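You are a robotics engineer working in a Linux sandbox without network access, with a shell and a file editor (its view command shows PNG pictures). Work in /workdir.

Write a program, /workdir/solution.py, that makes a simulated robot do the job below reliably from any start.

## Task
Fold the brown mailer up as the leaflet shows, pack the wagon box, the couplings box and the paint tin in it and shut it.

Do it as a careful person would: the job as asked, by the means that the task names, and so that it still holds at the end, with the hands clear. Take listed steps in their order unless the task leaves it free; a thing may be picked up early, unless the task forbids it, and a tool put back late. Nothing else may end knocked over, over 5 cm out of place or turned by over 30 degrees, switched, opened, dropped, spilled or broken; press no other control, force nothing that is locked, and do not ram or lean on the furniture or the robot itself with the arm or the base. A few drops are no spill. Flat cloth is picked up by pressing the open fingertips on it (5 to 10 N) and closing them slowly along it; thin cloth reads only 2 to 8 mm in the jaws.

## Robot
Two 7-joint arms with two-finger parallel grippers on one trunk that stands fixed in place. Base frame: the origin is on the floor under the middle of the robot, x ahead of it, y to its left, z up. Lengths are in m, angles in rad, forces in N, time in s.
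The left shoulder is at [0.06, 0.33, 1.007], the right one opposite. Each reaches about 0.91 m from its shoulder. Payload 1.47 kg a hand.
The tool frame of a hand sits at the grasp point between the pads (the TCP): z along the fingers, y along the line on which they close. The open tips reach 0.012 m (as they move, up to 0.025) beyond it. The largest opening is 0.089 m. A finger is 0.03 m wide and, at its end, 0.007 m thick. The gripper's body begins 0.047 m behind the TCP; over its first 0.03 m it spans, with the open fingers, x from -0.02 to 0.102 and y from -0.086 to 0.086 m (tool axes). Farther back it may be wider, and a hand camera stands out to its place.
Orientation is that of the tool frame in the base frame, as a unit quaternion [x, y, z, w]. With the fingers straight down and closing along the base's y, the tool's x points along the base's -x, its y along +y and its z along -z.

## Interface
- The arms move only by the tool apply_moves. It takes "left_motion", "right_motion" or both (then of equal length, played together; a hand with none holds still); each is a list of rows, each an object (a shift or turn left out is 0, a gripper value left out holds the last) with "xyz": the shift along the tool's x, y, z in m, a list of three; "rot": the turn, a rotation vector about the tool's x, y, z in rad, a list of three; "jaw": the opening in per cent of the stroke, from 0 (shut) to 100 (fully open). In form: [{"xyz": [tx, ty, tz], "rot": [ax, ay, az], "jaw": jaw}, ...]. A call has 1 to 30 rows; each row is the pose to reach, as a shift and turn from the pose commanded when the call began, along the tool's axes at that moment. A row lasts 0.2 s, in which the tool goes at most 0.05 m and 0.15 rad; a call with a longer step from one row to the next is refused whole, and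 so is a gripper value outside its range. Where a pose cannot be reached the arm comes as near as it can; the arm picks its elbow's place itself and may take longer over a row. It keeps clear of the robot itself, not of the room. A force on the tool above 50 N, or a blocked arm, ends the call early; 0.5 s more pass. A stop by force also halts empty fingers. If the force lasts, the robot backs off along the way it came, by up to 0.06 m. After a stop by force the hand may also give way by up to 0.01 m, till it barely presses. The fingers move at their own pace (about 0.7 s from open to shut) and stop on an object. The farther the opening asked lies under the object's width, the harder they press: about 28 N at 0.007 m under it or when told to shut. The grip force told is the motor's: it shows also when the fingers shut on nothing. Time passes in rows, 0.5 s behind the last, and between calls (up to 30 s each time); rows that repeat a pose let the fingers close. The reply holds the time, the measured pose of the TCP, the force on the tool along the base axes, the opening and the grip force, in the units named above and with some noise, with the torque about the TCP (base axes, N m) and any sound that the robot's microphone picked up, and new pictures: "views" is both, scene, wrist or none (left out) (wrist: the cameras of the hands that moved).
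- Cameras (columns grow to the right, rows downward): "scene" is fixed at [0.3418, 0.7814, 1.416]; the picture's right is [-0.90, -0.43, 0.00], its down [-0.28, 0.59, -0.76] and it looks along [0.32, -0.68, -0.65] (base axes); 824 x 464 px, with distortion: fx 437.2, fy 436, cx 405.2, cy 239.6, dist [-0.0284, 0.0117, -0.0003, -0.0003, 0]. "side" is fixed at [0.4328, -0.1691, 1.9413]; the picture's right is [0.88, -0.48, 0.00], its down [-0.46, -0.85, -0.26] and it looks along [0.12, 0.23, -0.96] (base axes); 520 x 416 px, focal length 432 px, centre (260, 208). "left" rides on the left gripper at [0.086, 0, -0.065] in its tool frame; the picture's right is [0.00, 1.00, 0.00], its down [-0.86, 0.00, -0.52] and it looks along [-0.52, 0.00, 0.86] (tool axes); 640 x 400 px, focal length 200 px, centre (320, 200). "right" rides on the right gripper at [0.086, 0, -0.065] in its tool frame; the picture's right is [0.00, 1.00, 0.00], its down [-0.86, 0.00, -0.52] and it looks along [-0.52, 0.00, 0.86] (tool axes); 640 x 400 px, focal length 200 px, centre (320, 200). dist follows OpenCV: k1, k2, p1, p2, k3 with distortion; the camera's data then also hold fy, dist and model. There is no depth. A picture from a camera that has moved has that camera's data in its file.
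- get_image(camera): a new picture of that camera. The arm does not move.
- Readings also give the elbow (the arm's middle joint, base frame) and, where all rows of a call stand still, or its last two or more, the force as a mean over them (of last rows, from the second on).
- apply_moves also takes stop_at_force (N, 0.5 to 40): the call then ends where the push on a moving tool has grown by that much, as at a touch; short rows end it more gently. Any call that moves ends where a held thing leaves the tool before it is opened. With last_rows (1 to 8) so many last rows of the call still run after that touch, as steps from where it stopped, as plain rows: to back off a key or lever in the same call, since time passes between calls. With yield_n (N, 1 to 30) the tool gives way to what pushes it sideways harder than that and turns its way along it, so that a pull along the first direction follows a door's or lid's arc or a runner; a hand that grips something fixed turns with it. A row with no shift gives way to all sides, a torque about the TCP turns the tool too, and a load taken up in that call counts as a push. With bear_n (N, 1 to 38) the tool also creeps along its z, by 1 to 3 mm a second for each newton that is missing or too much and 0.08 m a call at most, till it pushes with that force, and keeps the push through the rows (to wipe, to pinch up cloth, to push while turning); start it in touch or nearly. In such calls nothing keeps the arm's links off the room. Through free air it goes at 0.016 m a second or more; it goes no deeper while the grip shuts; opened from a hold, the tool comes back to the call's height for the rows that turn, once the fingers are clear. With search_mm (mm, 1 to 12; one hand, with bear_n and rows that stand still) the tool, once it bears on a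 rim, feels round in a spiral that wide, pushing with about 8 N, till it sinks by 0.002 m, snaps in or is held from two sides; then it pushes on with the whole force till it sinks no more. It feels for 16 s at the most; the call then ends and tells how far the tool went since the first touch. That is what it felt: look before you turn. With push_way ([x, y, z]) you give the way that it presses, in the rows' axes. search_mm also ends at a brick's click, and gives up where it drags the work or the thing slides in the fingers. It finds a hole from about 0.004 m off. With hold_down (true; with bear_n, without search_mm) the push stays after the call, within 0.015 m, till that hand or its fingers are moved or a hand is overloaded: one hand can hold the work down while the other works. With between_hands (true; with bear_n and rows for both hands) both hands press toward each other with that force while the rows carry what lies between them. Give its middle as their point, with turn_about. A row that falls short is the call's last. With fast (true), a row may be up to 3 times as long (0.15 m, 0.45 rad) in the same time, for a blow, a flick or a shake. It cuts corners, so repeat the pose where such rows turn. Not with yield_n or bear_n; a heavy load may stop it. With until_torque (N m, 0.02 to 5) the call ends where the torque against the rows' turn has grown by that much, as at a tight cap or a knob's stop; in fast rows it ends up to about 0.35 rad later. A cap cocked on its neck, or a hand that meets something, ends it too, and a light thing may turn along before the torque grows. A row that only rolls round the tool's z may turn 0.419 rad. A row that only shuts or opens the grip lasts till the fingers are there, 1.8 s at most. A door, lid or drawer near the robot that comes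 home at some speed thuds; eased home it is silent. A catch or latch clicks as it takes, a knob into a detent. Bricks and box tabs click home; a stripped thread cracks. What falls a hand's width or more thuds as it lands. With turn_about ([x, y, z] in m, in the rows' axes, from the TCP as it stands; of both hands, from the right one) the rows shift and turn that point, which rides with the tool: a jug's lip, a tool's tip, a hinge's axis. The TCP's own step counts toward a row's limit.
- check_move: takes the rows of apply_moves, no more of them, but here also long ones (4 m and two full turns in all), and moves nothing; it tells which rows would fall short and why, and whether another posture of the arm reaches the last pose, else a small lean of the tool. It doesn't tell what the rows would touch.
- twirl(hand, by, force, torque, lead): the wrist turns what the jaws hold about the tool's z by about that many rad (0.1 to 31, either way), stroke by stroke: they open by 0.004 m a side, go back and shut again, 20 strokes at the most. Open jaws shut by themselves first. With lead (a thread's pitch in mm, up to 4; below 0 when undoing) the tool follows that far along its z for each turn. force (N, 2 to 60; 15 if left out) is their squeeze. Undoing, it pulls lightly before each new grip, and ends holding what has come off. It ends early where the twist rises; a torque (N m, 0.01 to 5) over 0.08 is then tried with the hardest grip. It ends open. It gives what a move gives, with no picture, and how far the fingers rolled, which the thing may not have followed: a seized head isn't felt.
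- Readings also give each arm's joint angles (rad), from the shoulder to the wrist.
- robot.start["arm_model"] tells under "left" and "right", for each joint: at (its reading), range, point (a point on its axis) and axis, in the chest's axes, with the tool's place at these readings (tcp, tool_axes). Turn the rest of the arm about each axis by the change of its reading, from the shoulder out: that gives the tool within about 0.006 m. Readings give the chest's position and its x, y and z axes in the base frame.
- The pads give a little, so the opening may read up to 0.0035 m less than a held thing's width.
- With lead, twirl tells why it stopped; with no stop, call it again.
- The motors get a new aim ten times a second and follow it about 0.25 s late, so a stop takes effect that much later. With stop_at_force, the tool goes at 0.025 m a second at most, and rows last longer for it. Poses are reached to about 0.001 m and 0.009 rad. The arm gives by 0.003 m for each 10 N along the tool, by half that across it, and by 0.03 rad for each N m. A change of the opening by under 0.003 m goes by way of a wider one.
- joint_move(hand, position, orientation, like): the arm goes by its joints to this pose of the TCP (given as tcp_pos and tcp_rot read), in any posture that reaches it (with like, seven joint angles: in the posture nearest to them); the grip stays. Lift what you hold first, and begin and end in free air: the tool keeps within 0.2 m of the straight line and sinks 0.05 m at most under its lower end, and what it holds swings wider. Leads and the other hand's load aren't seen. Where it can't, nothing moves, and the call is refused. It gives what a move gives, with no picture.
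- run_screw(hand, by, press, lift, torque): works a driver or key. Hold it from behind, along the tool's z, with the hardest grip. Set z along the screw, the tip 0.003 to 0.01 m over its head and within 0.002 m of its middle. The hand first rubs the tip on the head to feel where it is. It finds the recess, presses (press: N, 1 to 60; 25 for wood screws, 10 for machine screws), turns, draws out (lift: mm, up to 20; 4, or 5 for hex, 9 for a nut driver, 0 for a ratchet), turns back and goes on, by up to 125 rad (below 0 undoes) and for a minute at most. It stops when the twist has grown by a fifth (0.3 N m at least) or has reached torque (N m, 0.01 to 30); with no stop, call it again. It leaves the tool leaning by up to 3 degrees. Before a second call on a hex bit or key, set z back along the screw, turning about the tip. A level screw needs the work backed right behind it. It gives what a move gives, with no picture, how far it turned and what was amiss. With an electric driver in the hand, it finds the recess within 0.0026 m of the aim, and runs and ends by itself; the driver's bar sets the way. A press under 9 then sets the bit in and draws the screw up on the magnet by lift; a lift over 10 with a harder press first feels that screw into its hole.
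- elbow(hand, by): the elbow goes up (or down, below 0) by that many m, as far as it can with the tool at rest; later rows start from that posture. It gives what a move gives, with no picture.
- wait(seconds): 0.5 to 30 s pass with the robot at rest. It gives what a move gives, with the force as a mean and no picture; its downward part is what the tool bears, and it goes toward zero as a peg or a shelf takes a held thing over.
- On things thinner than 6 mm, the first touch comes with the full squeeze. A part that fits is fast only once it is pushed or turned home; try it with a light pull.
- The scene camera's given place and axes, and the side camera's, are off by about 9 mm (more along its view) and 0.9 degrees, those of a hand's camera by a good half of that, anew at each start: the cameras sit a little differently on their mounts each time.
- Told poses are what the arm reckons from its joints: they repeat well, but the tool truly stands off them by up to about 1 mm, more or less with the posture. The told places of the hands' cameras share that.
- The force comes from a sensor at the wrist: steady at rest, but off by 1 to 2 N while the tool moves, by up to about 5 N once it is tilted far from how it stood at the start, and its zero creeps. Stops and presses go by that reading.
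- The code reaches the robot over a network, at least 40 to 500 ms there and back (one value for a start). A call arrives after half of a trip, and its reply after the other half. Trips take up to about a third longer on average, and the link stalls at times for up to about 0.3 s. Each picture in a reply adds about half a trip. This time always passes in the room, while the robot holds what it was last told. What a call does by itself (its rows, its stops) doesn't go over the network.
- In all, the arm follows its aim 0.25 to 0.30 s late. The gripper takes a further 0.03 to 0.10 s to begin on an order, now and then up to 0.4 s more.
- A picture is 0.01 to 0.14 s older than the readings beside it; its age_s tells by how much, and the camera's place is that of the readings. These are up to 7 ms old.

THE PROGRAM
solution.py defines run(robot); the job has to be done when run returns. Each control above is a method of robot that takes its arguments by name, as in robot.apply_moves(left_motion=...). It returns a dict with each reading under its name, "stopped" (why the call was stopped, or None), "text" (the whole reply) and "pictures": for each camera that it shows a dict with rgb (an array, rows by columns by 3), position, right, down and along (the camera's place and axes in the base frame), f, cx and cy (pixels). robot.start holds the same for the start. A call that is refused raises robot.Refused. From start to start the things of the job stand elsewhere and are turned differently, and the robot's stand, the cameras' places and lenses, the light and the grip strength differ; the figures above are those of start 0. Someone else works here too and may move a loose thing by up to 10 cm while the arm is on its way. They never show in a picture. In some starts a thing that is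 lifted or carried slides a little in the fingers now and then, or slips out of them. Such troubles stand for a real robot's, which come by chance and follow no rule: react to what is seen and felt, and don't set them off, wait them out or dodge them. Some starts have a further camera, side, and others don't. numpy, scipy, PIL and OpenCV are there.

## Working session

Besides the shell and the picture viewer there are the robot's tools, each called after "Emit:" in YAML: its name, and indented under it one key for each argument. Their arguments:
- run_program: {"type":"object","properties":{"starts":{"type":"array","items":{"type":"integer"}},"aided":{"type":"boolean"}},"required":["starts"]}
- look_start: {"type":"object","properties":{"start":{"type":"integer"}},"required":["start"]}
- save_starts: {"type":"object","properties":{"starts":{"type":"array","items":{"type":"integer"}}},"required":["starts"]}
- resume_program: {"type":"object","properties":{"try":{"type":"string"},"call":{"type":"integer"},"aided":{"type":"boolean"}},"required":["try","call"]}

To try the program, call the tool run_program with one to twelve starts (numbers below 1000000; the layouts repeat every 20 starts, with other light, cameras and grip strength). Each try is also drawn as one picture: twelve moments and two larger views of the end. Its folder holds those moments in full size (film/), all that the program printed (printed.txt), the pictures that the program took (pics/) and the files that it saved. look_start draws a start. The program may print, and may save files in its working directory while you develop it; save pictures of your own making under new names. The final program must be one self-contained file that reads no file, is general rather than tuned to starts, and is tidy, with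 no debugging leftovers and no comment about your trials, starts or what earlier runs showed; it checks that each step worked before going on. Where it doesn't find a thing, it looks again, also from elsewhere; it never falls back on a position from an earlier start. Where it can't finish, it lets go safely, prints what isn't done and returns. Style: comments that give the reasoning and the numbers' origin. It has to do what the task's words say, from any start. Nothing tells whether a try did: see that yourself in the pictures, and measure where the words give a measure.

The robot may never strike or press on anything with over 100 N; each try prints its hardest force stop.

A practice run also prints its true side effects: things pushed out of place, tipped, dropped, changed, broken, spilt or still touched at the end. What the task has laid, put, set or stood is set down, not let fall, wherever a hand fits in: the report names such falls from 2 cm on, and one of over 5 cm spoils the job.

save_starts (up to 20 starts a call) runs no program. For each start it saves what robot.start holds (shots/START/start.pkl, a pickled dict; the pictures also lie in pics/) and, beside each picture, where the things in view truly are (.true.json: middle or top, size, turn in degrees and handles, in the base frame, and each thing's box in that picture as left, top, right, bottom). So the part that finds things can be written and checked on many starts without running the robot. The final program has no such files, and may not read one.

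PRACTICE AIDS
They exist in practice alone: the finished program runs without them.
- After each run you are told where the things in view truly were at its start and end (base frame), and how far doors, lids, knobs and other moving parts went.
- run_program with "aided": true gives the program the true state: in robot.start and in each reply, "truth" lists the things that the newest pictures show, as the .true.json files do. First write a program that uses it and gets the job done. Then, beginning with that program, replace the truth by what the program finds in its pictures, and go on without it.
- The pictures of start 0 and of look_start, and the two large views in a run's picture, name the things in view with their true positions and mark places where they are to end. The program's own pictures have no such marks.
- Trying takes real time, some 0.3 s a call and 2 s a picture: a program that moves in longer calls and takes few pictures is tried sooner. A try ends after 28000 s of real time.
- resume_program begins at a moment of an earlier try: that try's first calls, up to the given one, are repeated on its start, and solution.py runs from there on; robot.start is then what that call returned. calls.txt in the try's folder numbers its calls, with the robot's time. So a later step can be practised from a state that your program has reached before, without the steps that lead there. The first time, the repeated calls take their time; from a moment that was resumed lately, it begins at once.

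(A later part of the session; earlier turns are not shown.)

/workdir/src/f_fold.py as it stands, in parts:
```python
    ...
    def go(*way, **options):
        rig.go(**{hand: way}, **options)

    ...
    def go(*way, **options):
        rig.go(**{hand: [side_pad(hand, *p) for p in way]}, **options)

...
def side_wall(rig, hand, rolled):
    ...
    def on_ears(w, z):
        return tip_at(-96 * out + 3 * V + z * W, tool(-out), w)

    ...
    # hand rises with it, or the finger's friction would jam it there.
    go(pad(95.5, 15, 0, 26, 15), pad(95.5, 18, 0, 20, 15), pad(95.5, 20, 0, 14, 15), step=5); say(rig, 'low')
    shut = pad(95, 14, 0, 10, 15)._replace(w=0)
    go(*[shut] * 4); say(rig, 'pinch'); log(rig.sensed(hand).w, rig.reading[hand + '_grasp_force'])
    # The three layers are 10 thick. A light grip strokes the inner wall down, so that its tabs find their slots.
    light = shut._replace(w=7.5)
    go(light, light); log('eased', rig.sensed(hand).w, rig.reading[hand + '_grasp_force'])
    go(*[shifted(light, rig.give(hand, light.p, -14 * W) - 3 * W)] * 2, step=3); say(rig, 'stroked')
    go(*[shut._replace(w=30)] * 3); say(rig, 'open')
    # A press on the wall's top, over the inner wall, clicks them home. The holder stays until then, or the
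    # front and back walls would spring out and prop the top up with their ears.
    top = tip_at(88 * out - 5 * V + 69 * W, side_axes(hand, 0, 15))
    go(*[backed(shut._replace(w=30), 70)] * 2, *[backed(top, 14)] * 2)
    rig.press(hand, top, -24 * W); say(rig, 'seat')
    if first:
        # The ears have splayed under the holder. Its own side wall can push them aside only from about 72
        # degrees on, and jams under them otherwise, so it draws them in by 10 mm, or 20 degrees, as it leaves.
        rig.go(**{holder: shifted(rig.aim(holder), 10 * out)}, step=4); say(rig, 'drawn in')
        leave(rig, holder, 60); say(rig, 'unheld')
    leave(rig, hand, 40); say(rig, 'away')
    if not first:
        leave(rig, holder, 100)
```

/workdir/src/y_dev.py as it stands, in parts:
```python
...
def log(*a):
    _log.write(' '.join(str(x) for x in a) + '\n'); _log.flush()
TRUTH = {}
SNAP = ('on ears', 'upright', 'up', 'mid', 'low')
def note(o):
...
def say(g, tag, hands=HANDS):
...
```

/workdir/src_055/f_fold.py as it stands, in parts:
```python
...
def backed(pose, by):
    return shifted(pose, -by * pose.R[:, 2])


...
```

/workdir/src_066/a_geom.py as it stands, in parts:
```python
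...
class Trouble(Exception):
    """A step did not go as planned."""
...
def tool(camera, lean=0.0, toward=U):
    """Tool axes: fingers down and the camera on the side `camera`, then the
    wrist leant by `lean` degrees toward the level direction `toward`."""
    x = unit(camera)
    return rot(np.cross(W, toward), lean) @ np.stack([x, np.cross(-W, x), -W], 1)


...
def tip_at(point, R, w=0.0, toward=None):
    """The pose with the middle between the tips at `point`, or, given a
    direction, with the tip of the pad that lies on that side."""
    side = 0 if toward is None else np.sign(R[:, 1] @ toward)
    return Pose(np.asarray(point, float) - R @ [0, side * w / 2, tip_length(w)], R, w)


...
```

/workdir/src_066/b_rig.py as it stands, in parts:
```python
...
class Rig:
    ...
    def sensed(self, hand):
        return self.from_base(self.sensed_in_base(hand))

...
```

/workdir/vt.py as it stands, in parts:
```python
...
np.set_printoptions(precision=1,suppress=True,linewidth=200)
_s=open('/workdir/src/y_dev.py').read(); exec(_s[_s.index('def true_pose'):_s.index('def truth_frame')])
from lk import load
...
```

```bash
cd /workdir && cat src/i_job.py
```

```text
# ---------------------------------------------------------------------------------------------
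# The job: each step is followed by a look, and done again if the look doesn't bear it out.

TABLE = 740.0  # a desk's usual height: a first guess, which the pictures and a touch correct
LID_CHAIN = ("back", "lid", "tuck")
WALLS_AND_LID = LID_CHAIN + ("front",)
WINGS = ("left wing", "right wing")


def viewpoint(hand, camera, lean):
    """The hand's camera 360 mm from the mailer and `lean` degrees to its own side, where the folded
    walls stand out against the table. The mailer shows 12 degrees off the fingers' line, clear of them."""
    R = tool(camera, lean, SIDE[hand] * U)
    return Pose(np.array([0, 30, 60]) - R @ (360 * np.array([-sin(12), 0, cos(12)]) + [86, 0, -65]), R, 0)


def is_curled(state, hand):
    """Whether the side wall's far end is high enough for a finger to get under it."""
    return state[hand + " outer"] + state[hand + " top"] / 2 > 16


class Job:
    """The steps. The angles that they expect are where the creases rest after springing back."""

    def __init__(self, robot):
        self.robot, self.rig = robot, Rig(robot)
        self.mounts = {hand: np.zeros(6) for hand in HANDS}
        self.state = flat_state(450, 180, TABLE, SQUARE)
        self.table_edge = None
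        self.goods = {}
        self.work_place = None

    def view(self, hand):
        picture = self.robot.get_image(camera=hand)["pictures"][hand]; keep(self, hand)
        return View(hand, picture, self.state["z"], self.mounts[hand])

    def views(self, left, right):
        """A picture from each side of the mailer, with the cameras on these sides of the hands."""
        rig = self.rig
        x, y = np.clip((self.state["x"], self.state["y"]), (400, 100), (500, 250))  # where both arms reach
        rig.origin = np.array([x, y, self.state["z"]])
        rig.axes = rot(W, SQUARE)
        # From 30 degrees a far wall hides a lid that is ajar by up to 10 degrees; from 55, by 4.
        lean = 55 if self.state["lid"] > 120 else 30
        rig.ready(left=viewpoint("left", left, lean), right=viewpoint("right", right, lean))
        return [self.view(hand) for hand in HANDS]

    def adopt(self, state):
        self.state = state
        self.rig.origin, self.rig.axes = np.array([state["x"], state["y"], state["z"]]), rot(W, state["yaw"]); report(self)

    def look_for_blank(self, sides=((V, V),)):
        """Find the flat blank wherever it lies, from more places until it shows."""
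        views = []
        for x, y in ((self.state["x"], self.state["y"]), (500, 250), (400, 100)):
            self.state.update(x=x, y=y)
            for left, right in sides:
                views += self.views(left, right)
            state, score = find_blank(views, self.state["z"])
            state = refine(views, state, PLACE)[0]; log('blank', score)
            if score > 0.6:  # of 2 for card all over the shape and none round it
                self.adopt(state)
                return views
            sides = ((V, -V), (-V, V))
        raise Trouble("the flat mailer is not to be seen")

    def calibrate(self, views, free):
        """The blank's known outline shows how the hands' cameras really sit on their mounts."""
        for _ in range(2):
            self.state = refine(views, self.state, free, self.mounts)[0]
        self.adopt(self.state); log('calibrated', self.mounts)

    def look(self, free=WALLS_AND_LID, sides=(V, V), *outcomes):
        """Find the mailer again. Each outcome gives the creases that a step may have changed. The right
        state fits over 0.7 of the outline; the rest is hidden by the fingers or seen against other card."""
        def fit(views, span):
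            guesses = [dict(self.state, **outcome) for outcome in outcomes] + [self.state]
            return fit_mailer(views, guesses, free, span)

        other_sides = -sides[0], -sides[1]
        views = self.views(*sides)
        state, share = fit(views, 36); log('share', round(share, 2), DEBUG['fits'])
        if share < 0.7:  # someone may have moved it by 100
            views += self.views(*other_sides)
            state, share = fit(views, 120); log('share', round(share, 2), DEBUG['fits'])
        if share < 0.6:  # it may lie at the pictures' margins: look where most card shows
            self.state = scan(views, self.state, x=(300, 30), y=(300, 30))
            views = self.views(*sides) + self.views(*other_sides)
            state, share = fit(views, 120); log('share', round(share, 2), DEBUG['fits'])
        if 0.3 < share < 0.7:  # other creases may have moved
            state, share = fit_mailer(views, [state], list(PANELS)[1:], fold=60); log('share', round(share, 2), DEBUG['fits'])
        if share < 0.5:
            raise Trouble("the mailer is not to be seen")
        self.adopt(state)

    def venture(self, act):
        """A move that breaks off may still have done its work: let go, and leave it to the next look."""
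        try:
            act()
        except Trouble as trouble:
            print("Broke off:", trouble); broke(trouble)
            self.rig.retreat()

    def attempt(self, act, done, *looking):
        """Act and look until `done`."""
        for _ in range(4):
            self.venture(act)
            self.look(*looking)
            if done(self.state):
                return
        raise Trouble("four attempts failed")

    def sight(self, view, thing):
        """Note where the thing stands, if the view shows it."""
        found = find_thing(view, thing, self.state["z"] + BOARD)
        if found and is_in_tray(self.rig.axes.T @ (found[0] - self.rig.origin)):
            found = find_thing(view, thing, self.state["z"] + CARD)
        log(thing.name, found and (self.rig.axes.T @ (found[0] - self.rig.origin), round(found[1])))
        if found:
            self.goods[thing] = found
        return bool(found)

    def look_for_goods(self, things, tray=False):
        """Look into the tray, if asked, and over the table, from more places until these things have shown."""
        rig, missing = self.rig, list(things)
        poses = [tip_at((u, v, 170), tool(-U), 60) for u, v in ((30, -10), (70, -25)) if tray]
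        poses += [rig.from_base(tip_at((x, y, self.state["z"] + 300), tool(V), 60))
                  for x, y in ((520, -160), (400, -230), (600, -60), (600, -300), (380, -30))]
        for pose in poses:
            rig.ready(right=pose)
            view = self.view("right")
            missing = [thing for thing in missing if not self.sight(view, thing)]
            if not missing:
                return
        raise Trouble("the %s is not to be seen" % missing[0].name)

    def in_work_frame(self, thing):
        return self.rig.axes.T @ (self.goods[thing][0] - self.rig.origin)

    def clear_of(self, things, x, y, room, depth=140):
        """`y`, or farther left if things stand less than `room` to the right of a mailer at `x` and
        less than `depth` behind it."""
        places = [self.goods[thing][0] for thing in things if not is_in_tray(self.in_work_frame(thing))]
        return max([y] + [place[1] + room for place in places if place[0] < x + depth])

    def is_at(self, x, y, distance, turn):
        state = self.state
        return np.hypot(state["x"] - x, state["y"] - y) < distance and abs(wrap(state["yaw"] - SQUARE)) < turn

    def bring_to_work_place(self):
        """The folding moves need the mailer where both arms reach all round it, and its base on the table."""
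        for _ in range(3):
            if self.is_at(*self.work_place, 30, 9) and self.state["x"] > self.table_edge + 48:
                return
            drag(self.rig, self.state, *self.work_place)
            self.state.update(x=self.work_place[0], y=self.work_place[1], yaw=SQUARE)
            self.look()

    def lay_out(self):
        """Find everything, slide the blank square, and fit the cameras' mounts on it from six sides."""
        rig = self.rig
        start = [View(name, picture, TABLE) for name, picture in self.robot.start["pictures"].items()]
        self.state = find_blank(start, TABLE)[0]
        views = self.look_for_blank(((V, -V), (-V, V)))
        self.calibrate(views, PLACE + ("z",))
        self.table_edge = find_table_edge(views, self.state)
        self.look_for_goods(PACKING)
        # The leaflet stands behind the blank, so the blank goes no more than 20 mm farther back than
        # it lies; at 440 the left hand just reaches behind it. The right hand needs the blank's 221
        # and 90 to 100 more beside it.
        x = min(np.vstack(outlines(self.state))[:, 0].max() + 20 - 283, max(440, self.table_edge + 18))
        y = self.clear_of(PACKING, x, np.interp(x, (340, 440, 450), (160, 220, 255)), 310); log('edge', self.table_edge, 'flat at', x, y)
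        for _ in range(18):
            if self.is_at(x, y, 30, 10) and self.table_edge + 6 < self.state["x"] < x + 12:
                break
            self.venture(lambda: slide_blank(rig, x, y, self.table_edge + 15))
            self.look_for_blank()
        self.state["z"] = feel_table(rig)
        self.adopt(self.state)
        views = [self.view(hand) for hand in HANDS]
        rig.ready(**{hand: tip_at((SIDE[hand] * 130, 30, 170), tool(SIDE[hand] * U)) for hand in HANDS})
        views += [self.view(hand) for hand in HANDS]
        views += self.look_for_blank(((-V, V), (V, -V)))
        self.calibrate(views, PLACE)
        x = max(440, self.table_edge + 65)
        self.work_place = x, self.clear_of(PACKING, x, 220, 320); log('work at', self.work_place)

    def raise_back_wall(self):
        self.attempt(lambda: back_wall(self.rig), lambda state: state["back"] > 55,
                     LID_CHAIN, (V, V), dict(back=68, lid=79, tuck=80))

    def raise_front_wall(self):
        def act():
            self.bring_to_work_place()
            front_wall(self.rig)

        self.attempt(act, lambda state: state["front"] > 55, WALLS_AND_LID, (V, -V), dict(front=70))

    def fold_ears(self, hand):
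        rig, holder = self.rig, OTHER[hand]
        ears = (hand + " back ear", hand + " front ear")

        def act():
            self.bring_to_work_place()
            ready(rig, **{hand: V, holder: SIDE[holder] * U})
            # While its own side's ears still stand out, the holder has room to keep farther off.
            hold_base(rig, holder, *((45, 20) if hand == "right" else ()))
            for name, end in zip(ears, (1, -1)):
                if self.state[name] < 60:
                    ear(rig, hand, end, self.state[PANELS[name].parent])
            leave(rig, hand, 10)
            leave(rig, holder, 100)

        self.attempt(act, lambda state: min(state[name] for name in ears) > 60, WALLS_AND_LID + ears,
                     (-V, V) if hand == "left" else (V, V), dict.fromkeys(ears, 80), {ears[0]: 80}, {ears[1]: 80})

    def curl_left_side(self):
        """Once the front and back walls stand upright, the ears' lower edges would pin a flat side wall down."""
        rig, chain = self.rig, ("left outer", "left top")

        def act():
            self.bring_to_work_place()
            ready(rig, left=V, right=U)
            hold_base(rig, "right")
            curl_side(rig, "left")
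            leave(rig, "left", 10)
            leave(rig, "right", 100)

        self.attempt(act, lambda state: is_curled(state, "left"),
                     WALLS_AND_LID + chain, (-V, V), dict.fromkeys(chain, 20))

    def bend_lid_back(self):
        def act():
            self.bring_to_work_place()
            lid_back(self.rig, self.state)

        self.attempt(act, lambda state: state["lid"] < state["back"] - 12,
                     WALLS_AND_LID, (V, -V), dict(lid=42, tuck=60))

    def lock_side(self, hand):
        rig, holder = self.rig, OTHER[hand]
        outer, top, inner = (hand + part for part in (" outer", " top", " inner"))
        locked = {outer: 90, top: 81, inner: 99, hand + " front ear": 90, hand + " back ear": 90,
                  "back": 84, "front": 84, "lid": 61, "tuck": 78}
        clicks, tries = rig.clicks, []

        def act():
            self.bring_to_work_place()
            ready(rig, **{hand: -SIDE[hand] * V, holder: SIDE[holder] * U})
            hold_base(rig, holder)
            if not is_curled(self.state, hand):
                curl_side(rig, hand)
            side_wall(rig, hand, self.state[inner] > 30); log('clicks', rig.clicks - clicks)
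            tries.append(rig.clicks - clicks)

        # Both tabs click home. Should the microphone miss that, a wall pressed home three times that stays up will do.
        self.attempt(act, lambda state: state[outer] > 82 and (rig.clicks >= clicks + 2 or len(tries) > 2),
                     WALLS_AND_LID + (outer,), (-V, V), locked, {outer: 52, top: 46, inner: 65})

    def is_packed(self, thing, distance=10, turn=12):
        """Whether the thing stands near enough to its place to leave room for the others."""
        off = np.linalg.norm(self.in_work_frame(thing)[:2] - PACKING[thing][0])
        return off < distance and (thing is TIN or abs(wrap(self.goods[thing][1] - self.state["yaw"], 180)) < turn)

    def make_room(self, things):
        """Keep the lid's wing, out to 134, a hand's 115 from these things, as far as the tray stays in reach."""
        x, y = self.work_place
        self.work_place = x, min(self.clear_of(things, x, y, 250, 185), np.interp(x, (430, 510), (215, 150)))
        self.bring_to_work_place()

    def fetch(self, thing):
        """Look again from just over the thing, in case it has been moved, and pack it."""
        rig = self.rig

        def grip():
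            others = [place for other, (place, _) in self.goods.items() if other is not thing]
            return grip_on(rig, thing, *self.goods[thing], others)

        for _ in range(4):
            if not is_in_tray(self.in_work_frame(thing)):
                self.make_room([thing])
                # Sideways first: the straight way to a thing farther back leads through the lid's wing.
                rig.go(right=shifted(rig.aim("right"), max(LANE + OPEN / 2 - rig.aim("right").p[0], 0) * U))
            pick, before = grip()[0], self.goods[thing][0]
            rig.ready(right=shifted(pick, 110 * W))
            rig.go(right=shifted(pick._replace(w=min(pick.w + 28, OPEN)), 110 * W))
            if not self.sight(self.view("right"), thing):
                self.look_for_goods([thing], tray=True)
            if np.linalg.norm(self.goods[thing][0] - before) < 20:
                break
        pack(rig, thing, *grip())

    def pack_goods(self):
        # Nearer the right arm, which has to reach across the box; shutting will push that 30 toward the edge.
        self.work_place = max(430, self.table_edge + 75), 130
        self.make_room(PACKING)
        for count, thing in enumerate(PACKING, 1):
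            for tries in range(7):
                # A thing that has slipped into the tray and can't be set right may stay if it lies inside.
                if self.is_packed(thing) or tries > 3 and self.is_packed(thing, 40, 90):
                    break
                self.venture(lambda: self.fetch(thing))
                self.look(LID_CHAIN, (-V, V))
                self.look_for_goods(list(PACKING)[:count], tray=True)
            else:
                raise Trouble("the %s could not be put in" % thing.name)
        if not all(is_in_tray(self.in_work_frame(thing)) for thing in PACKING):
            raise Trouble("not all of the goods are in the tray")

    def crease_lid_flaps(self):
        self.attempt(lambda: crease_flaps(self.rig, self.state["lid"], self.state["tuck"]),
                     lambda state: min(state[name] for name in WINGS) > 30 and state["tuck"] - state["lid"] > 30,
                     LID_CHAIN + WINGS, (V, -V), dict(dict.fromkeys(WINGS, 55), lid=85, tuck=136))

    def put_wings_in(self):
        self.attempt(lambda: wings_in(self.rig, self.state["lid"]),
                     lambda state: state["lid"] > 120 and min(state[name] for name in WINGS) > 75,
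                     LID_CHAIN + WINGS, (-V, V), dict(dict.fromkeys(WINGS, 88), lid=138, tuck=185))

    def shut_lid(self):
        """With the tuck outside the lid springs back to 155 or less; with it inside, friction holds it past 165."""
        presses = []

        def act():
            if self.state["lid"] < 162:
                tuck_in(self.rig)
            else:
                ready(self.rig, left=-U)
            press_lid(self.rig)
            presses.append(self.state["lid"])

        # The pictures give the lid to some 5 degrees, so one that has been pressed twice may read that much less.
        self.attempt(act, lambda state: state["lid"] > (167 if presses and presses[-1] >= 162 else 172),
                     LID_CHAIN, (-V, V), dict(lid=180, tuck=267))


def run(robot):
    job = Job(robot)
    steps = [("lay the blank out", job.lay_out),
             ("raise the back wall", job.raise_back_wall),
             ("raise the front wall", job.raise_front_wall),
             ("fold the right ears in", lambda: job.fold_ears("right")),
             ("fold the left ears in", lambda: job.fold_ears("left")),
             ("curl the left side wall", job.curl_left_side),
             ("bend the lid back", job.bend_lid_back),
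             ("lock the right side wall", lambda: job.lock_side("right")),
             ("lock the left side wall", lambda: job.lock_side("left")),
             ("pack the goods", job.pack_goods),
             ("crease the lid's flaps", job.crease_lid_flaps),
             ("put the wings in", job.put_wings_in),
             ("shut the lid", job.shut_lid)]
    steps = begin(job, steps)
    for i, (name, step) in enumerate(steps):
        try:
            mark(job, name)
            step()
        except (Trouble, robot.Refused) as trouble:
            broke(trouble)
            job.rig.retreat()
            print("Stopped: %s. Not done: %s." % (trouble, "; ".join(name for name, _ in steps[i:])))
            return
    print("The mailer is folded, packed and shut.")
```

```bash
cd /workdir && cat src/a_geom.py src/b_rig.py; ls runs | tail -30
```

```text
"""Fold the brown mailer, pack the wagon box, the couplings box and the paint tin in it, and shut it.

The plan is the leaflet's: back and front wall up, the four ears in, the side walls up and rolled over
until their tabs click into the base, the goods in, then wings, tuck and lid. Two properties of the card
shape every move. It weighs next to nothing, so one hand holds the mailer while the other folds. And
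its creases spring back by about 50 degrees, so each flap is taken well past where it is to stay.

Lengths are in mm, angles in degrees and forces in N. The numbers in the hands' ways come from the
sizes of the blank (see cut_blank) and from those of the gripper in the robot's data sheet: fingers
30 wide and 7 thick at the end, the body from 47 behind the TCP, the camera 86 to one side.
"""
import re
from collections import namedtuple

import cv2
import numpy as np
from scipy.optimize import least_squares
from scipy.spatial.transform import Rotation

HANDS = ("left", "right")
U, V, W = np.eye(3)
OPEN = 89.0  # largest opening of the jaws
CARD = 3.0  # thickness of the card

# A hand's pose: place of the TCP, tool axes as columns, opening of the jaws.
Pose = namedtuple("Pose", "p R w")


class Trouble(Exception):
    """A step did not go as planned."""


def unit(v):
    v = np.asarray(v, float)
    return v / np.linalg.norm(v)


def rot(axis, degrees):
    return Rotation.from_rotvec(unit(axis) * np.radians(degrees)).as_matrix()


def sin(degrees):
    return np.sin(np.radians(degrees))


def cos(degrees):
    return np.cos(np.radians(degrees))


def wrap(degrees, period=360):
    return (degrees + period / 2) % period - period / 2


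def heading(v):
    return np.degrees(np.arctan2(v[1], v[0]))


def tool(camera, lean=0.0, toward=U):
    """Tool axes: fingers down and the camera on the side `camera`, then the
    wrist leant by `lean` degrees toward the level direction `toward`."""
    x = unit(camera)
    return rot(np.cross(W, toward), lean) @ np.stack([x, np.cross(-W, x), -W], 1)


def tip_length(w):
    """How far the tips reach beyond the TCP: the fingers swing on links 55 mm
    long, which gives the data sheet's 12 mm when open and 24.5 mm when shut."""
    return np.sqrt(55 ** 2 - (w / 2 - 9) ** 2) - 29.9


def tip_at(point, R, w=0.0, toward=None):
    """The pose with the middle between the tips at `point`, or, given a
    direction, with the tip of the pad that lies on that side."""
    side = 0 if toward is None else np.sign(R[:, 1] @ toward)
    return Pose(np.asarray(point, float) - R @ [0, side * w / 2, tip_length(w)], R, w)


def shifted(pose, by):
    return Pose(pose.p + by, pose.R, pose.w)


def backed(pose, by):
    return shifted(pose, -by * pose.R[:, 2])


def between(a, b, t):
    turn = Rotation.from_matrix(b.R @ a.R.T).as_rotvec()
    return Pose(a.p + (b.p - a.p) * t, Rotation.from_rotvec(turn * t).as_matrix() @ a.R, a.w + (b.w - a.w) * t)


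def angle_between(a, b):
    return np.degrees(Rotation.from_matrix(b.R @ a.R.T).magnitude())


# How far the arm gives, in mm for each N, away from its shoulder, across that and upward.
# The joints' give adds to the wrist's, and couples the first and the last.
COMPLIANCE = np.array([[0.6, 0, 0.24], [0, 0.7, 0], [0.24, 0, 0.49]])

SHOULDER = {"left": np.array([60, 330, 1007]), "right": np.array([60, -330, 1007])}
SIDE = {"left": -1, "right": 1}
OTHER = {"left": "right", "right": "left"}


class Rig:
    """Moves the two hands. Poses are in mm in the work frame, which is set on the mailer."""

    def __init__(self, robot):
        self.robot = robot
        self.reading = robot.start
        self.origin, self.axes = np.zeros(3), np.eye(3)
        self.told = {hand: self.sensed_in_base(hand) for hand in HANDS}  # rows count from the last aim
        self.pressing = set()  # the hands that hold the mailer
        self.problem = None  # why the last move stopped
        self.clicks = 0

    def to_base(self, pose):
        return Pose(self.origin + self.axes @ pose.p, self.axes @ pose.R, pose.w)

    def from_base(self, pose):
        return Pose(self.axes.T @ (pose.p - self.origin), self.axes.T @ pose.R, pose.w)

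    def sensed_in_base(self, hand):
        return Pose(np.array(self.reading[hand + "_tcp_pos"]) * 1000,
                    Rotation.from_quat(self.reading[hand + "_tcp_rot"]).as_matrix(),
                    float(np.clip(self.reading[hand + "_gripper_width"] * 1000, 0, OPEN)))

    def sensed(self, hand):
        return self.from_base(self.sensed_in_base(hand))

    def aim(self, hand):
        return self.from_base(self.told[hand])

    def shoulder(self, hand):
        return self.axes.T @ (SHOULDER[hand] - self.origin)

    def force(self, hand):
        return self.axes.T @ np.array(self.reading[hand + "_force"])

    def settle(self, *hands):
        """Count further moves from where the hands are; right only while they bear on nothing."""
        for hand in hands:
            self.told[hand] = self.sensed_in_base(hand)._replace(w=self.told[hand].w)

    def play(self, rows, options):
        """One call of apply_moves. Gives the reason if it was stopped."""
        motions = {}
        for hand in rows[0]:
            p, R, _ = self.aim(hand)
            motions[hand + "_motion"] = [
                {"xyz": list(R.T @ (row[hand].p - p) / 1000),
                 "rot": list(Rotation.from_matrix(R.T @ row[hand].R).as_rotvec()),
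                 "jaw": float(np.clip(row[hand].w / OPEN * 100, 0, 100))} for row in rows]
        self.reading = self.robot.apply_moves(**motions, **options)
        heard(self.reading)
        self.clicks += self.reading["text"].count("click")
        self.told.update({hand: self.to_base(pose) for hand, pose in rows[-1].items()})
        return self.reading["stopped"]

    def move(self, left=None, right=None, step=45.0, carrying=False, **options):
        """Take the hands through their poses in step with each other, `step` mm and at most 8 degrees
        a row (the limits are 50 mm and 8.6 degrees). False if the robot stopped; when `carrying`,
        any stop counts."""
        ways = {hand: [way] if isinstance(way, Pose) else list(way)
                for hand, way in zip(HANDS, (left, right)) if way is not None}
        for hand in self.pressing:  # without rows an arm would ease off
            ways.setdefault(hand, [self.aim(hand)])
        last = {hand: self.aim(hand) for hand in ways}
        rows, stops = [], []
        for i in range(max(len(way) for way in ways.values())):
            goal = {hand: way[min(i, len(way) - 1)] for hand, way in ways.items()}
            count = max(max(np.linalg.norm(goal[h].p - last[h].p) / step, angle_between(last[h], goal[h]) / 8)
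                        for h in ways)
            count = max(1, int(np.ceil(count - 1e-6)))
            rows += [{h: between(last[h], goal[h], k / count) for h in ways} for k in range(1, count + 1)]
            last = goal
        while rows:
            part, rows = rows[:30], rows[30:]  # a call takes 30 rows
            stop = self.play(part, options)
            if stop:
                self.settle(*ways)
                self.problem = stop
                # Card that slides out from between the fingers is reported like a dropped load, and
                # a finger that skids on card can jolt the force sensor. Neither is an obstacle,
                # unless the robot stops at the same place again.
                row = re.search(r"row (\d+)", stop)
                if carrying or not row or not re.search("left the tool|passed its limit", stop):
                    return False
                to_go = len(part + rows) - int(row.group(1))
                log('RESUME', stop[:70], to_go)
                if len(stops) == 3 or "passed its limit" in stop and stops and stops[-1] - to_go < 2:
                    return False
                stops.append(to_go)
                # The robot may have backed off along its way: go on from the nearest row.
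                nearest = np.argmin([sum(np.linalg.norm(played[h].p - self.aim(h).p) for h in ways)
                                     for played in part[:int(row.group(1))]])
                rest = part[nearest:] + rows
                rows = [{h: between(self.aim(h), rest[0][h], 0.5)._replace(w=rest[0][h].w) for h in ways}] + rest
                continue
            # A row that is out of reach ends the call too. If the hand has come near it, the move goes on.
            short = re.search(r"out of reach\D*(\d+)", self.reading["text"])
            if short:
                part, rows = part[:int(short.group(1))], part[int(short.group(1)):] + rows
                self.told.update({hand: self.to_base(pose) for hand, pose in part[-1].items()})
            for hand in ways:
                # By COMPLIANCE a holder's 27 N bend the arm up to 21 mm, and a folding hand's 14 N up to 12.
                if np.linalg.norm(self.sensed(hand).p - self.aim(hand).p) > (26 if hand in self.pressing else 15):
                    self.settle(*ways)
                    self.problem = "the %s hand fell short" % hand
                    log('SHORT', hand, self.sensed(hand).p, 'for', part[-1][hand].p, self.reading[hand + '_joint angles'], self.force('left'), self.force('right'))
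                    return False
            self.settle(*[hand for hand in ways if hand + " hand out of reach" in self.reading["text"]])
        return True

    def go(self, left=None, right=None, **options):
        """A move that must not be stopped."""
        if not self.move(left, right, **options):
            raise Trouble(self.problem)

    def ready(self, **poses):
        """Through free air to poses with the fingers about down, in the arms' plain posture: elbow
        up, wrist straight. Left to itself an arm drifts into postures with a joint at its end."""
        self.settle(*poses)
        near = {}
        for hand, pose in poses.items():
            joints = self.reading[hand + "_joint angles"]
            off = np.abs(joints - self.plain_posture(hand, pose))
            # Plain rows will do if the rolling joints are within 0.6 rad of it, the last one within 2.
            if max(off[0], off[2], off[4], off[6] / 3.4) < 0.6 and joints[5] > 0.2:
                near[hand] = pose._replace(w=self.aim(hand).w)
            else:
                self.by_joints(hand, pose)
        if near and not self.move(**near):
            for hand, pose in near.items():
                self.by_joints(hand, pose)
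        self.settle(*poses)

    def plain_posture(self, hand, pose):
        """Joint angles with the arm in one upright plane: the first joint aims it, the last turns the hand."""
        p, R, _ = self.to_base(pose)
        out = heading(p - SHOULDER[hand])
        first, last = SIDE[hand] * np.radians([out, -wrap(heading(R[:, 0]) - out)])
        return np.array([first, 0, 0, 2, 0, 1.2, last])

    def by_joints(self, hand, pose):
        p, R, _ = self.to_base(pose)
        try:
            self.reading = self.robot.joint_move(hand=hand, position=list(p / 1000),
                                                 orientation=list(Rotation.from_matrix(R).as_quat()),
                                                 like=list(self.plain_posture(hand, pose)))
        except self.robot.Refused as refusal:
            raise Trouble(refusal)
        self.settle(hand)
        if self.reading["stopped"]:
            raise Trouble(self.reading["stopped"])

    def give(self, hand, point, force):
        """How far beyond `point` the hand must aim to push there with `force`."""
        ahead = unit((point - self.shoulder(hand)) * [1, 1, 0])
        basis = np.stack([ahead, np.cross(W, ahead), W], 1)
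        return basis @ COMPLIANCE @ basis.T @ force

    def press(self, hand, touch, force):
        """Hold the card with the finger tips, which meet it at the pose `touch`."""
        self.go(**{hand: shifted(touch, 6 * W)})
        self.settle(hand)
        zero = self.force(hand)
        self.pressing.add(hand)
        # Straight down at first, or the tips would skid before they bite.
        full = self.give(hand, touch.p, force)
        self.go(**{hand: [shifted(touch, full * [0.2, 0.2, 0.4]), shifted(touch, full)]}, step=7)
        for _ in range(2):
            missing = force + self.force(hand) - zero
            if np.linalg.norm(missing) < 3.5:  # about what the sensor is good for
                break
            self.go(**{hand: shifted(self.aim(hand), np.clip(self.give(hand, touch.p, missing), -5, 5))})

    def unpress(self, hand, then=()):
        self.pressing.discard(hand)
        self.go(**{hand: [shifted(self.sensed(hand), 12 * W), *then]})

    def retreat(self):
        """Let go of whatever the hands hold or press, and take them up out of the way, a holder last."""
        order = sorted(HANDS, key=lambda hand: hand in self.pressing)
        self.pressing.clear()
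        for hand in order:
            self.settle(hand)
            pose = self.sensed(hand)
            if pose.w > self.aim(hand).w + 1.5:  # something is between the fingers
                pose = pose._replace(w=min(pose.w + 25, OPEN))
            # The open lid stands 220 high.
            self.move(**{hand: [pose, pose, backed(pose, 70 if pose.p[2] < 230 else 0)]})
            self.settle(hand)
            # Toward the shoulder too, in case the arm is at the end of its reach.
            inward = self.shoulder(hand) - self.aim(hand).p
            inward = unit(inward * [1, 1, 0]) * np.interp(np.hypot(*inward[:2]), (450, 650), (0, 80))
            self.move(**{hand: shifted(self.aim(hand), inward + max(260 - self.aim(hand).p[2], 0) * W)})
            self.settle(hand)
064_start108
064_start109
064_start110
064_start112
064_start117
064_start118
064_start119
065_start103
065_start104
065_start109
065_start110
065_start117
065_start48
066_start120
066_start121
066_start122
066_start123
066_start124
066_start125
066_start126
066_start127
066_start128
066_start129
067_start105
067_start107
067_start118
067_start122
067_start123
067_start82
068_start123
```

```bash
cd /workdir && python3 - <<'E'
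p='src/f_fold.py'; s=open(p).read()
s=s.replace("return tip_at(-96 * out + 3 * V + z * W, tool(-out), w)","return tip_at(-96 * out + z * W, tool(-out), w)")
open(p,'w').write(s)
p='src/y_dev.py'; s=open(p).read()
s=s.replace("SNAP = ('on ears', 'upright', 'up', 'mid', 'low')","SNAP = ()")
open(p,'w').write(s)
E
cat locks.py; grep -n "" runs/068_start123/log.txt | cut -c1-220 | tail -60
```

```text
import glob,re,sys
for d in sorted(sum([glob.glob(f'runs/{r}_start*') for r in sys.argv[2:]],[])):
    try: t=open(d+'/log.txt').read()
    except: continue
    side=sys.argv[1]; k=side[0]
    if 'STEP lock the '+side not in t: continue
    t=t[t.index('STEP lock the '+side)+5:]; t=t[:t.find('STEP')] if 'STEP' in t else t
    out=[]; seen=set(); ck=''
    for l in t.split('\n'):
        tag=l.split(' t=')[0]
        if 'heard: click' in l and l.startswith('HEARD'): ck+=str(l.count('click')); out.append('*'*l.count('click'))
        if tag in ('raise','up','mid','low0','low','pinch','stroked','open','seat') and tag not in seen:
            seen.add(tag); a=dict(re.findall(r'(\w+)=(-?\d+)',l.split('|')[1])); M=re.search(r'M\[(.*?)\]',l)
            out.append(f"{tag[:2]}{a.get(k+'wt','-')}/{a.get(k+'iw','-')}"+(('M'+','.join(x.rstrip('.') for x in M[1].split())) if tag in('up',) and M else ''))
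    print(d[5:8],d.split('start')[1].rjust(3),*out)
1:LOOK v0 t=354 (443,224,740.0,-88) err front=64 back=69 lid=42 tuck=58 lfe=83 lbe=91 lo=23 lt=20 rfe=85 rbe=81
2:STEP lock the right side wall call=152 t=354
3:pushed t=370 L e[-1  6  9] F[-2  0 20] w0 R e[7 1 3] F[11 -1 10] w89 | bw=67 fw=64 lbe=80 lfe=81 low=20 lwt=11 rbe=75 rfe=85 M[ 1. -1.  1.] -0 0 | 
4:curl t=375 L e[-1  6  9] F[-2  0 20] w0 R e[ 1 -1 -1] F[1 0 0] w89 | bw=67 fw=64 lbe=80 lfe=81 low=20 lwt=11 rbe=75 rfe=85 riw=14 row=59 rwt=26 M[-0. -1.  1.] -0 0 | 
5:off t=377 L e[-1  6  9] F[-1  0 20] w0 | bw=67 fw=64 lbe=80 lfe=81 low=20 lwt=11 rbe=75 rfe=85 riw=6 row=26 rwt=12 M[-0. -1.  1.] -0 0 | 
6:SNAP on ears {'bw': 66, 'fw': 65, 'l': None, 'lbe': 80, 'lfe': 82, 'rbe': None, 'rfe': None, 'rlw': None}
7:on ears t=380 L e[0 3 4] F[-1  1  7] w89 | bw=65 fw=65 lbe=80 lfe=82 liw=3 low=20 lwt=11 riw=6 row=26 rwt=12 M[-0. -2.  1.] -0 0 | 
8:raise t=386 L e[0 2 3] F[0 1 6] w89 | lbe=81 lfe=82 liw=3 low=20 lwt=11 rbe=78 rfe=85 riw=11 row=65 rwt=22 M[-0. -2.  2.] -0 0 | 
9:SNAP upright {'bw': None, 'fw': None, 'l': None, 'lbe': 81, 'lfe': 82, 'rbe': 82, 'rfe': 85, 'rlw': None}
10:upright t=388 L e[1 2 4] F[0 1 6] w80 R e[ 1 -1  0] F[1 0 0] w20 | lbe=81 lfe=82 liw=3 low=20 lwt=11 rbe=82 rfe=85 riw=11 row=65 rwt=21 M[-0. -2.  2.] -0 0 | 
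11:SNAP upright {'bw': None, 'fw': None, 'l': None, 'lbe': 82, 'lfe': 82, 'rbe': 86, 'rfe': 85, 'rlw': None}
12:upright t=394 L e[1 2 3] F[-1  1  5] w71 R e[ 1 -1  0] F[2 0 0] w20 | lbe=82 lfe=82 liw=3 low=20 lwt=11 rbe=86 rfe=85 riw=11 row=66 rwt=21 M[-0. -2.  2.] -0 0 | 
13:SNAP upright {'bw': None, 'fw': None, 'l': None, 'lbe': 81, 'lfe': 82, 'rbe': None, 'rfe': 85, 'rlw': 9}
14:upright t=397 L e[0 2 3] F[0 1 6] w61 | lbe=81 lfe=82 liw=3 low=20 lwt=11 rfe=85 riw=11 rlw=9 row=66 rwt=20 M[-0. -4.  2.] 1 0 | 
15:SNAP up {'bw': None, 'fw': None, 'l': None, 'lbe': 82, 'lfe': 82, 'rbe': 90, 'rfe': 92, 'rlw': 9}
16:up t=401 L e[0 2 3] F[-1  1  5] w61 R e[ 1 -1 -1] F[3 0 1] w60 | lbe=82 lfe=82 low=20 lwt=11 rbe=90 rfe=92 riw=17 rlw=9 row=90 rwt=42 M[-0. -4.  1.] 1 0 | 
17:SNAP mid {'bw': None, 'fw': None, 'l': None, 'lbe': 82, 'lfe': 83, 'rbe': 90, 'rfe': 93, 'rlw': None}
18:mid t=404 L e[0 1 2] F[-1  1  5] w61 R e[ 0 -2 -1] F[0 0 2] w48 | lbe=82 lfe=83 liw=3 low=20 lwt=11 rbe=90 rfe=94 riw=64 row=90 rwt=67 M[-0. -4.  1.] -0 0 | 
19:low0 t=408 L e[0 2 2] F[0 1 5] w61 R e[ 0 -2 -1] F[-1  0  2] w33 | lbe=82 lfe=82 liw=3 low=20 lwt=11 rbe=89 rfe=89 riw=96 row=89 rwt=61 M[-0. -5.  1.] -0 0 | 
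20:SNAP low {'bw': None, 'fw': None, 'l': None, 'lbe': 81, 'lfe': 80, 'rbe': 90, 'rfe': 90, 'rlw': None}
21:low t=410 L e[0 1 2] F[0 1 5] w61 | lbe=81 lfe=81 liw=3 low=20 lwt=11 rbe=90 rfe=90 riw=112 row=90 rwt=60 M[ 3. -4.  5.] 1 2 | 
22:pinch t=412 L e[0 1 2] F[0 1 5] w61 | lbe=80 lfe=80 liw=3 low=20 lwt=11 rbe=90 rfe=90 riw=118 row=90 rwt=61 M[ 2. -5.  2.] 1 0 | 
23:9.2 28.2
24:eased 9.2 5.0
25:stroked t=415 L e[0 1 2] F[0 1 5] w61 R e[-2  0  5] F[-1  1  6] w9 | lbe=79 lfe=80 liw=3 low=20 lwt=11 rbe=90 rfe=90 riw=118 row=90 rwt=61 M[ 2. -5.  1.] 1 0 | 
26:open t=417 L e[0 1 2] F[0 1 5] w61 | lbe=79 lfe=79 liw=3 low=20 lwt=11 rbe=90 rfe=89 riw=111 row=90 rwt=56 M[ 2. -5.  2.] 1 0 | 
27:seat t=423 L e[1 2 4] F[ 0 -1  8] w61 R e[-4  3  3] F[-2  0 -5] w12 | lbe=76 lfe=78 liw=3 low=17 lwt=11 rbe=90 rfe=90 riw=122 row=90 rwt=54 M[ 9. -3. 11.] -1 5 | 
28:drawn in t=425 L e[-1  1  3] F[-2 -1  7] w61 R e[-3  3  2] F[ 2  0 -5] w12 | lbe=90 lfe=88 liw=3 low=19 lwt=11 rbe=90 rfe=90 riw=121 row=90 rwt=55 M[10. -3. 10.] -1 5 | 
29:unheld t=428 R e[-4  3  4] F[0 0 0] w9 | bw=89 fw=81 lfe=82 liw=3 l=-25 rbe=90 rfe=90 riw=120 rlw=9 row=90 rwt=60 M[ 3. -3. 22.] -0 3 | 
30:away t=430 R e[ 1 -3 -1] F[0 0 0] w9 | bw=89 fw=81 lbe=80 lfe=82 l=-25 rbe=90 rfe=90 riw=120 rlw=9 row=90 rwt=60 M[168. -11. 194.] -1 5 | 
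31:clicks 0
32:share 0.17 [-2737, -1890, -1107]
33:share 0.03 [-6327, -7090, -7797]
34:share 0.05 [3526, 2392, 2965]
35:TROUBLE the mailer is not to be seen ['<lambda>:1590', 'lock_side:1501', 'attempt:1352', 'look:1337']
```

```bash
cd /workdir && python3 - <<'E'
p='src/f_fold.py'; s=open(p).read()
s=s.replace("""    go(*[shut._replace(w=30)] * 3); say(rig, 'open')""","""    free = shut._replace(w=50)  # wide enough not to lift a wall that springs open
    go(*[free] * 3); say(rig, 'open')""")
s=s.replace("""    go(*[backed(shut._replace(w=30), 70)] * 2, *[backed(top, 14)] * 2)
""","""    go(*[backed(free, 70)] * 2, *[backed(top, 14)] * 3); log('empty', rig.sensed(hand).w)
    if rig.sensed(hand).w > 2:
        raise Trouble("the side wall has sprung up between the jaws")
""")
open(p,'w').write(s)
E
./mk from=067_start123:lock_the_right until="lock the left side wall"
```

```text
resume 067_start123 call 152
built 1683 lines 01:07:14
```

Emit:
resume_program:
  try: "067_start123"
  call: 152
  aided: true

```text
start 123: the program ran to its end; ended at 511 s after 70 calls; force stops 1, the hardest at 50 N; side effects: none; picture: runs/069_start123/film.png
truly, at the start (base frame, m): brown mailer middle [0.311, 0.021, 0.741], turned -79.0 degrees; wagon box middle [0.459, -0.351, 0.761], turned 178.0 degrees; brown mailer inside top [0.315, 0.022, 0.743], turned -79.0 degrees; couplings box middle [0.458, -0.271, 0.756], turned 167.0 degrees; paint tin middle [0.486, -0.198, 0.761], turned 174.0 degrees; goods board middle [0.467, -0.277, 0.743], turned 174.0 degrees; brown mailer lid middle [0.481, 0.054, 0.741], turned to -0.0 degrees (shut 90.0, open 0.0); brown mailer back wall middle [0.397, 0.038, 0.741], turned to -0.0 degrees (shut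 90.0, open 0.0); brown mailer right lid wing middle [0.501, -0.048, 0.741], turned to 0.0 degrees (shut 90.0, open 0.0); brown mailer right inner wall middle [0.348, -0.166, 0.741], turned to 0.0 degrees (shut 90.0, open 0.0); brown mailer tuck flap middle [0.561, 0.07, 0.741], turned to -0.0 degrees (shut 90.0, open 0.0); brown mailer right back ear middle [0.418, -0.075, 0.741], turned to 0.0 degrees (shut 90.0, open 0.0); brown mailer left lid wing middle [0.461, 0.157, 0.741], turned to 0.0 degrees (shut 90.0, open 0.0); brown mailer left back ear middle [0.373, 0.15, 0.741], turned to 0.0 degrees (shut 90.0, open 0.0); brown mailer right wall top middle [0.342, -0.134, 0.741], turned to 0.0 degrees (shut 90.0, open 0.0); brown mailer right outer wall middle [0.335, -0.101, 0.741], turned to -0.0 degrees (shut 90.0, open 0.0)
truly, at the end (base frame, m): brown mailer middle [0.44, 0.221, 0.741], turned -88.0 degrees; wagon box middle [0.459, -0.351, 0.761], turned 178.0 degrees; brown mailer inside top [0.444, 0.221, 0.743], turned -88.0 degrees; couplings box middle [0.458, -0.271, 0.756], turned 167.0 degrees; paint tin middle [0.486, -0.198, 0.761], turned 174.0 degrees; brown mailer tuck flap middle [0.555, 0.225, 0.926], turned to 17.5 degrees (shut 90.0, open 0.0); brown mailer left lid wing middle [0.522, 0.329, 0.852], turned to 0.1 degrees (shut 90.0, open 0.0); brown mailer right lid wing middle [0.526, 0.12, 0.853], turned to 9.0 degrees (shut 90.0, open 0.0); brown mailer lid middle [0.525, 0.224, 0.851], turned to -24.7 degrees (shut 90.0, open 0.0); brown mailer right wall top middle [0.444, 0.131, 0.802], turned to 90.6 degrees (shut 90.0, open 0.0); brown mailer left wall top middle [0.437, 0.311, 0.802], turned to 93.3 degrees (shut 90.0, open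 0.0); brown mailer right outer wall middle [0.444, 0.128, 0.772], turned to 89.5 degrees (shut 90.0, open 0.0); brown mailer left back ear middle [0.47, 0.312, 0.772], turned to 89.5 degrees (shut 90.0, open 0.0); brown mailer right inner wall middle [0.443, 0.135, 0.772], turned to 88.8 degrees (shut 90.0, open 0.0); brown mailer right back ear middle [0.477, 0.132, 0.772], turned to 89.5 degrees (shut 90.0, open 0.0); brown mailer left outer wall middle [0.437, 0.315, 0.772], turned to 89.5 degrees (shut 90.0, open 0.0)
truly, parts that move: brown mailer lid turns from 90 (shut) to 0 (open) degrees: -0 at the start, -25.5 to -0 on the way, -24.7 at the end; brown mailer back wall turns from 90 (shut) to 0 (open) degrees: -0 at the start, -0 to 88.5 on the way, 87.2 at the end; brown mailer right lid wing turns from 90 (shut) to 0 (open) degrees: 0 at the start, 0 to 9 on the way, 9 at the end; brown mailer right inner wall turns from 90 (shut) to 0 (open) degrees: 0 at the start, 0 to 109 on the way, 88.8 at the end; brown mailer tuck flap turns from 90 (shut) to 0 (open) degrees: -0 at the start, -0 to 17.6 on the way, 17.5 at the end; brown mailer right back ear turns from 90 (shut) to 0 (open) degrees: 0 at the start, 0 to 90 on the way, 89.5 at the end; brown mailer left lid wing turns from 90 (shut) to 0 (open) degrees: 0 at the start, 0 to 0.1 on the way, 0.1 at the end; brown mailer left back ear turns from 90 (shut) to 0 (open) degrees: 0 at the start, 0 to 93.9 on the way, 89.5 at the end
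The mailer is folded, packed and shut.
```

```bash
cd /workdir && grep -n "" runs/069_start123/log.txt | cut -c1-200 | tail -70
```

```text
1:LOOK v0 t=354 (443,224,740.0,-88) err front=64 back=69 lid=42 tuck=58 lfe=83 lbe=91 lo=23 lt=20 rfe=85 rbe=81
2:STEP lock the right side wall call=152 t=354
3:pushed t=369 L e[-1  4  9] F[-1 -1 17] w0 R e[5 2 3] F[11 -3 11] w89 | bw=67 fw=64 lbe=80 lfe=81 low=20 lwt=11 rbe=75 rfe=85 M[-1. -1.  1.] -0 0 | 
4:curl t=374 L e[-1  5  9] F[-2 -2 19] w0 R e[0 0 0] F[2 0 1] w89 | bw=67 fw=64 lbe=80 lfe=81 low=20 lwt=11 rbe=75 rfe=85 riw=15 row=51 rwt=37 M[-2. -1.  1.] -0 0 | 
5:off t=376 L e[-1  5  9] F[-2 -1 18] w0 | bw=67 fw=64 lbe=80 lfe=81 low=20 lwt=11 rbe=75 rfe=85 riw=5 row=22 rwt=17 M[-2. -1.  1.] -0 0 | 
6:on ears t=380 L e[0 2 4] F[0 0 7] w89 | bw=65 fw=66 lbe=79 lfe=81 liw=3 low=20 lwt=11 riw=5 row=22 rwt=17 M[-1. -2.  2.] -0 0 | 
7:raise t=384 L e[0 2 3] F[0 0 6] w89 | lbe=79 lfe=80 liw=3 low=20 lwt=11 rbe=75 rfe=85 riw=12 row=59 rwt=32 M[-1. -2.  1.] -0 0 | 
8:upright t=385 L e[0 2 4] F[0 1 7] w80 | lbe=79 lfe=80 liw=3 low=20 lwt=11 rbe=78 rfe=85 riw=12 row=59 rwt=32 M[-1. -2.  1.] -0 0 | 
9:upright t=391 L e[0 1 3] F[0 1 6] w71 R e[0 1 0] F[1 0 1] w20 | lbe=80 lfe=81 liw=3 low=20 lwt=11 rbe=84 rfe=85 riw=12 row=60 rwt=31 M[-2. -2.  1.] -0 0 | 
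10:upright t=392 L e[0 3 3] F[-1  1  7] w61 R e[0 1 0] F[1 0 1] w20 | lbe=80 lfe=80 liw=3 low=20 lwt=11 rbe=87 riw=12 rlw=9 row=60 rwt=31 M[-2. -2.  1.] -0 0 | 
11:up t=394 L e[0 2 3] F[0 0 6] w60 R e[-1  1  0] F[2 0 1] w60 | lbe=80 lfe=81 low=20 lwt=11 rbe=90 rfe=90 riw=15 rlw=9 row=90 rwt=43 M[-2. -2.  2.] -0 0 | 
12:mid t=397 L e[0 2 3] F[0 0 6] w61 R e[-1  1  1] F[0 0 2] w48 | lbe=80 lfe=81 liw=3 low=20 lwt=11 rbe=90 rfe=90 riw=26 row=90 rwt=99 M[-2. -2.  1.] -0 0 | 
13:low0 t=398 L e[0 2 3] F[0 0 5] w60 R e[-1  1  0] F[-1  0  1] w33 | lbe=80 lfe=81 liw=3 low=20 lwt=11 rbe=90 rfe=90 riw=57 row=90 rwt=99 M[-2. -2.  1.] -0 0 | 
14:low t=400 L e[0 2 2] F[1 0 5] w60 | lbe=78 lfe=77 liw=3 low=20 lwt=11 rbe=89 rfe=89 riw=94 row=89 rwt=76 M[ 2. -2.  4.] -0 2 | 
15:pinch t=401 L e[0 2 2] F[0 0 5] w60 R e[0 1 1] F[ 1 -1  3] w9 | lbe=78 lfe=77 liw=3 low=20 lwt=11 rbe=90 rfe=90 riw=109 row=90 rwt=71 M[-0. -2.  1.] -0 0 | 
16:9.2 13.8
17:eased 9.2 14.0
18:stroked t=404 L e[0 2 3] F[0 0 5] w60 R e[-2  3 10] F[ 5 -3 16] w10 | lbe=78 lfe=77 liw=3 low=20 lwt=11 rbe=90 rfe=90 riw=101 row=90 rwt=79 M[-0. -2.  1.] -0 0 | 
19:open t=406 L e[0 2 3] F[0 0 5] w60 | lbe=78 lfe=77 liw=3 low=20 lwt=11 rbe=90 rfe=90 riw=99 row=90 rwt=80 M[-0. -2.  1.] -0 0 | 
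20:empty 0.0
21:HEARD ['heard: click, click']
22:seat t=412 L e[0 2 3] F[0 0 5] w60 R e[-6  3 18] F[ 0  0 22] w0 | lbe=78 lfe=77 liw=3 low=20 lwt=11 rbe=90 rfe=90 riw=89 row=90 rwt=91 M[-0. -2.  1.] -0 0 | 
23:drawn in t=414 L e[-1  1  2] F[-1  1  5] w60 R e[-6  3 18] F[ 0  0 22] w0 | lbe=94 lfe=91 low=20 lwt=11 rbe=90 rfe=90 riw=89 rlw=9 row=90 rwt=91 M[-0. -2.  1.] -0 0 | 
24:unheld t=417 R e[-6  3 18] F[-1  0 22] w0 | bw=88 fw=87 lfe=82 l=-25 rbe=90 rfe=90 riw=89 rlw=9 row=90 rwt=92 tf=18 M[-0. -2.  1.] -0 0 | 
25:away t=419 | lbe=80 lfe=82 liw=3 low=20 lwt=11 rfe=90 riw=89 rlw=9 row=90 rwt=91 M[ 3. -3.  1.] -0 0 | 
26:clicks 2
27:share 0.65 [9216, 9188, 8301]
28:share 0.67 [17992, 17981, 15775]
29:share 0.93 [18500]
30:LOOK v4 t=438 (440,221,740.0,-88) err[-0.5  0.2  0.3] front=88 back=88 lid=63 tuck=81 lfe=88 lbe=91 lo=19 lt=15 rfe=85 rbe=90 ro=88 rt=81 ri=99 rw=9
31:STEP lock the left side wall call=193 t=438
32:raise t=472 L e[-1 -1 -1] F[-3 -1  0] w20 R e[-5  4 16] F[-1  0 19] w0 | bw=87 fw=87 lfe=87 liw=7 low=67 lwt=19 rbe=90 rfe=90 riw=89 row=90 rwt=91 M[0. 0. 1.] -0 0 | 
33:up t=475 L e[-1 -2  0] F[-2 -1  2] w60 R e[-5  4 16] F[-1  1 19] w0 | fw=87 lbe=90 lfe=90 liw=12 low=90 lwt=47 rbe=90 rfe=90 riw=89 row=90 rwt=91 M[0. 0. 1.] -0 0 | 
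34:mid t=478 R e[-5  4 16] F[-1  0 19] w0 | fw=87 lbe=90 lfe=90 liw=29 low=90 lwt=99 rbe=90 rfe=90 riw=89 row=90 rwt=91 M[0. 0. 1.] -0 0 | 
35:low0 t=480 L e[-1 -1 -1] F[1 1 1] w33 R e[-5  4 16] F[-1  0 19] w0 | fw=87 lbe=90 lfe=90 liw=59 low=90 lwt=99 rbe=90 rfe=90 riw=89 row=90 rwt=91 M[0. 0. 1.] -0 0 | 
36:RESUME stopped in row 3 (left hand): the held thing left the tool; the comman 0
37:low t=482 L e[ 1 -1 -1] F[ 1 -1 -2] w15 R e[-5  4 16] F[ 2 -2 21] w0 | fw=87 lbe=90 lfe=90 liw=102 low=89 lwt=72 rbe=90 rfe=90 riw=89 row=90 rwt=91 M[-1.  0.  1.] -0 0 | 
38:RESUME stopped in row 2 (right hand): the force on the tool passed its limit  2
39:pinch t=485 L e[-1  0  5] F[-5 -6 15] w9 R e[-5  4 16] F[-1  0 20] w0 | fw=87 lbe=90 lfe=90 liw=108 low=90 lwt=72 rbe=90 rfe=90 riw=89 row=90 rwt=91 M[-1.  1.  1.] -0 0 | 
40:9.2 28.1
41:eased 9.2 5.2
42:HEARD ['heard: click, click']
43:stroked t=489 L e[0 4 5] F[-2  2  6] w10 R e[-5  4 16] F[-1  0 21] w0 | fw=87 lbe=90 lfe=90 liw=98 low=90 lwt=82 rbe=90 rfe=90 riw=89 row=90 rwt=91 M[-1.  1.  1.] -0 0 |  heard: click, click
44:open t=490 R e[-5  4 16] F[ 0  0 20] w0 | fw=87 lbe=90 lfe=90 liw=97 low=90 lwt=82 rbe=90 rfe=90 riw=89 row=90 rwt=91 M[-1.  1.  1.] -0 0 | 
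45:empty 0.0
46:seat t=496 L e[ 2  7 13] F[ 0  0 21] w0 R e[-5  4 16] F[-1  1 20] w0 | bw=87 fw=87 lfe=90 liw=86 low=90 lwt=94 rbe=90 rfe=90 riw=89 row=90 rwt=91 M[-1.  1.  1.] -0 0 | 
47:away t=499 R e[-5  4 16] F[ 0  0 20] w0 | bw=87 fw=87 lfe=90 liw=86 low=90 l=-25 rbe=90 rfe=90 riw=89 row=90 rwt=91 M[-1.  1.  1.] -0 0 | 
48:clicks 2
49:share 0.9 [7820, 7804, 7344]
50:LOOK v6 t=510 (439,221,740.0,-88) err[-1.3  0.4  0.1] front=88 back=86 lid=62 tuck=80 lfe=90 lbe=90 lo=89 lt=81 li=99 rfe=85 rbe=90 ro=88 rt=81 ri=99 rw=9
```

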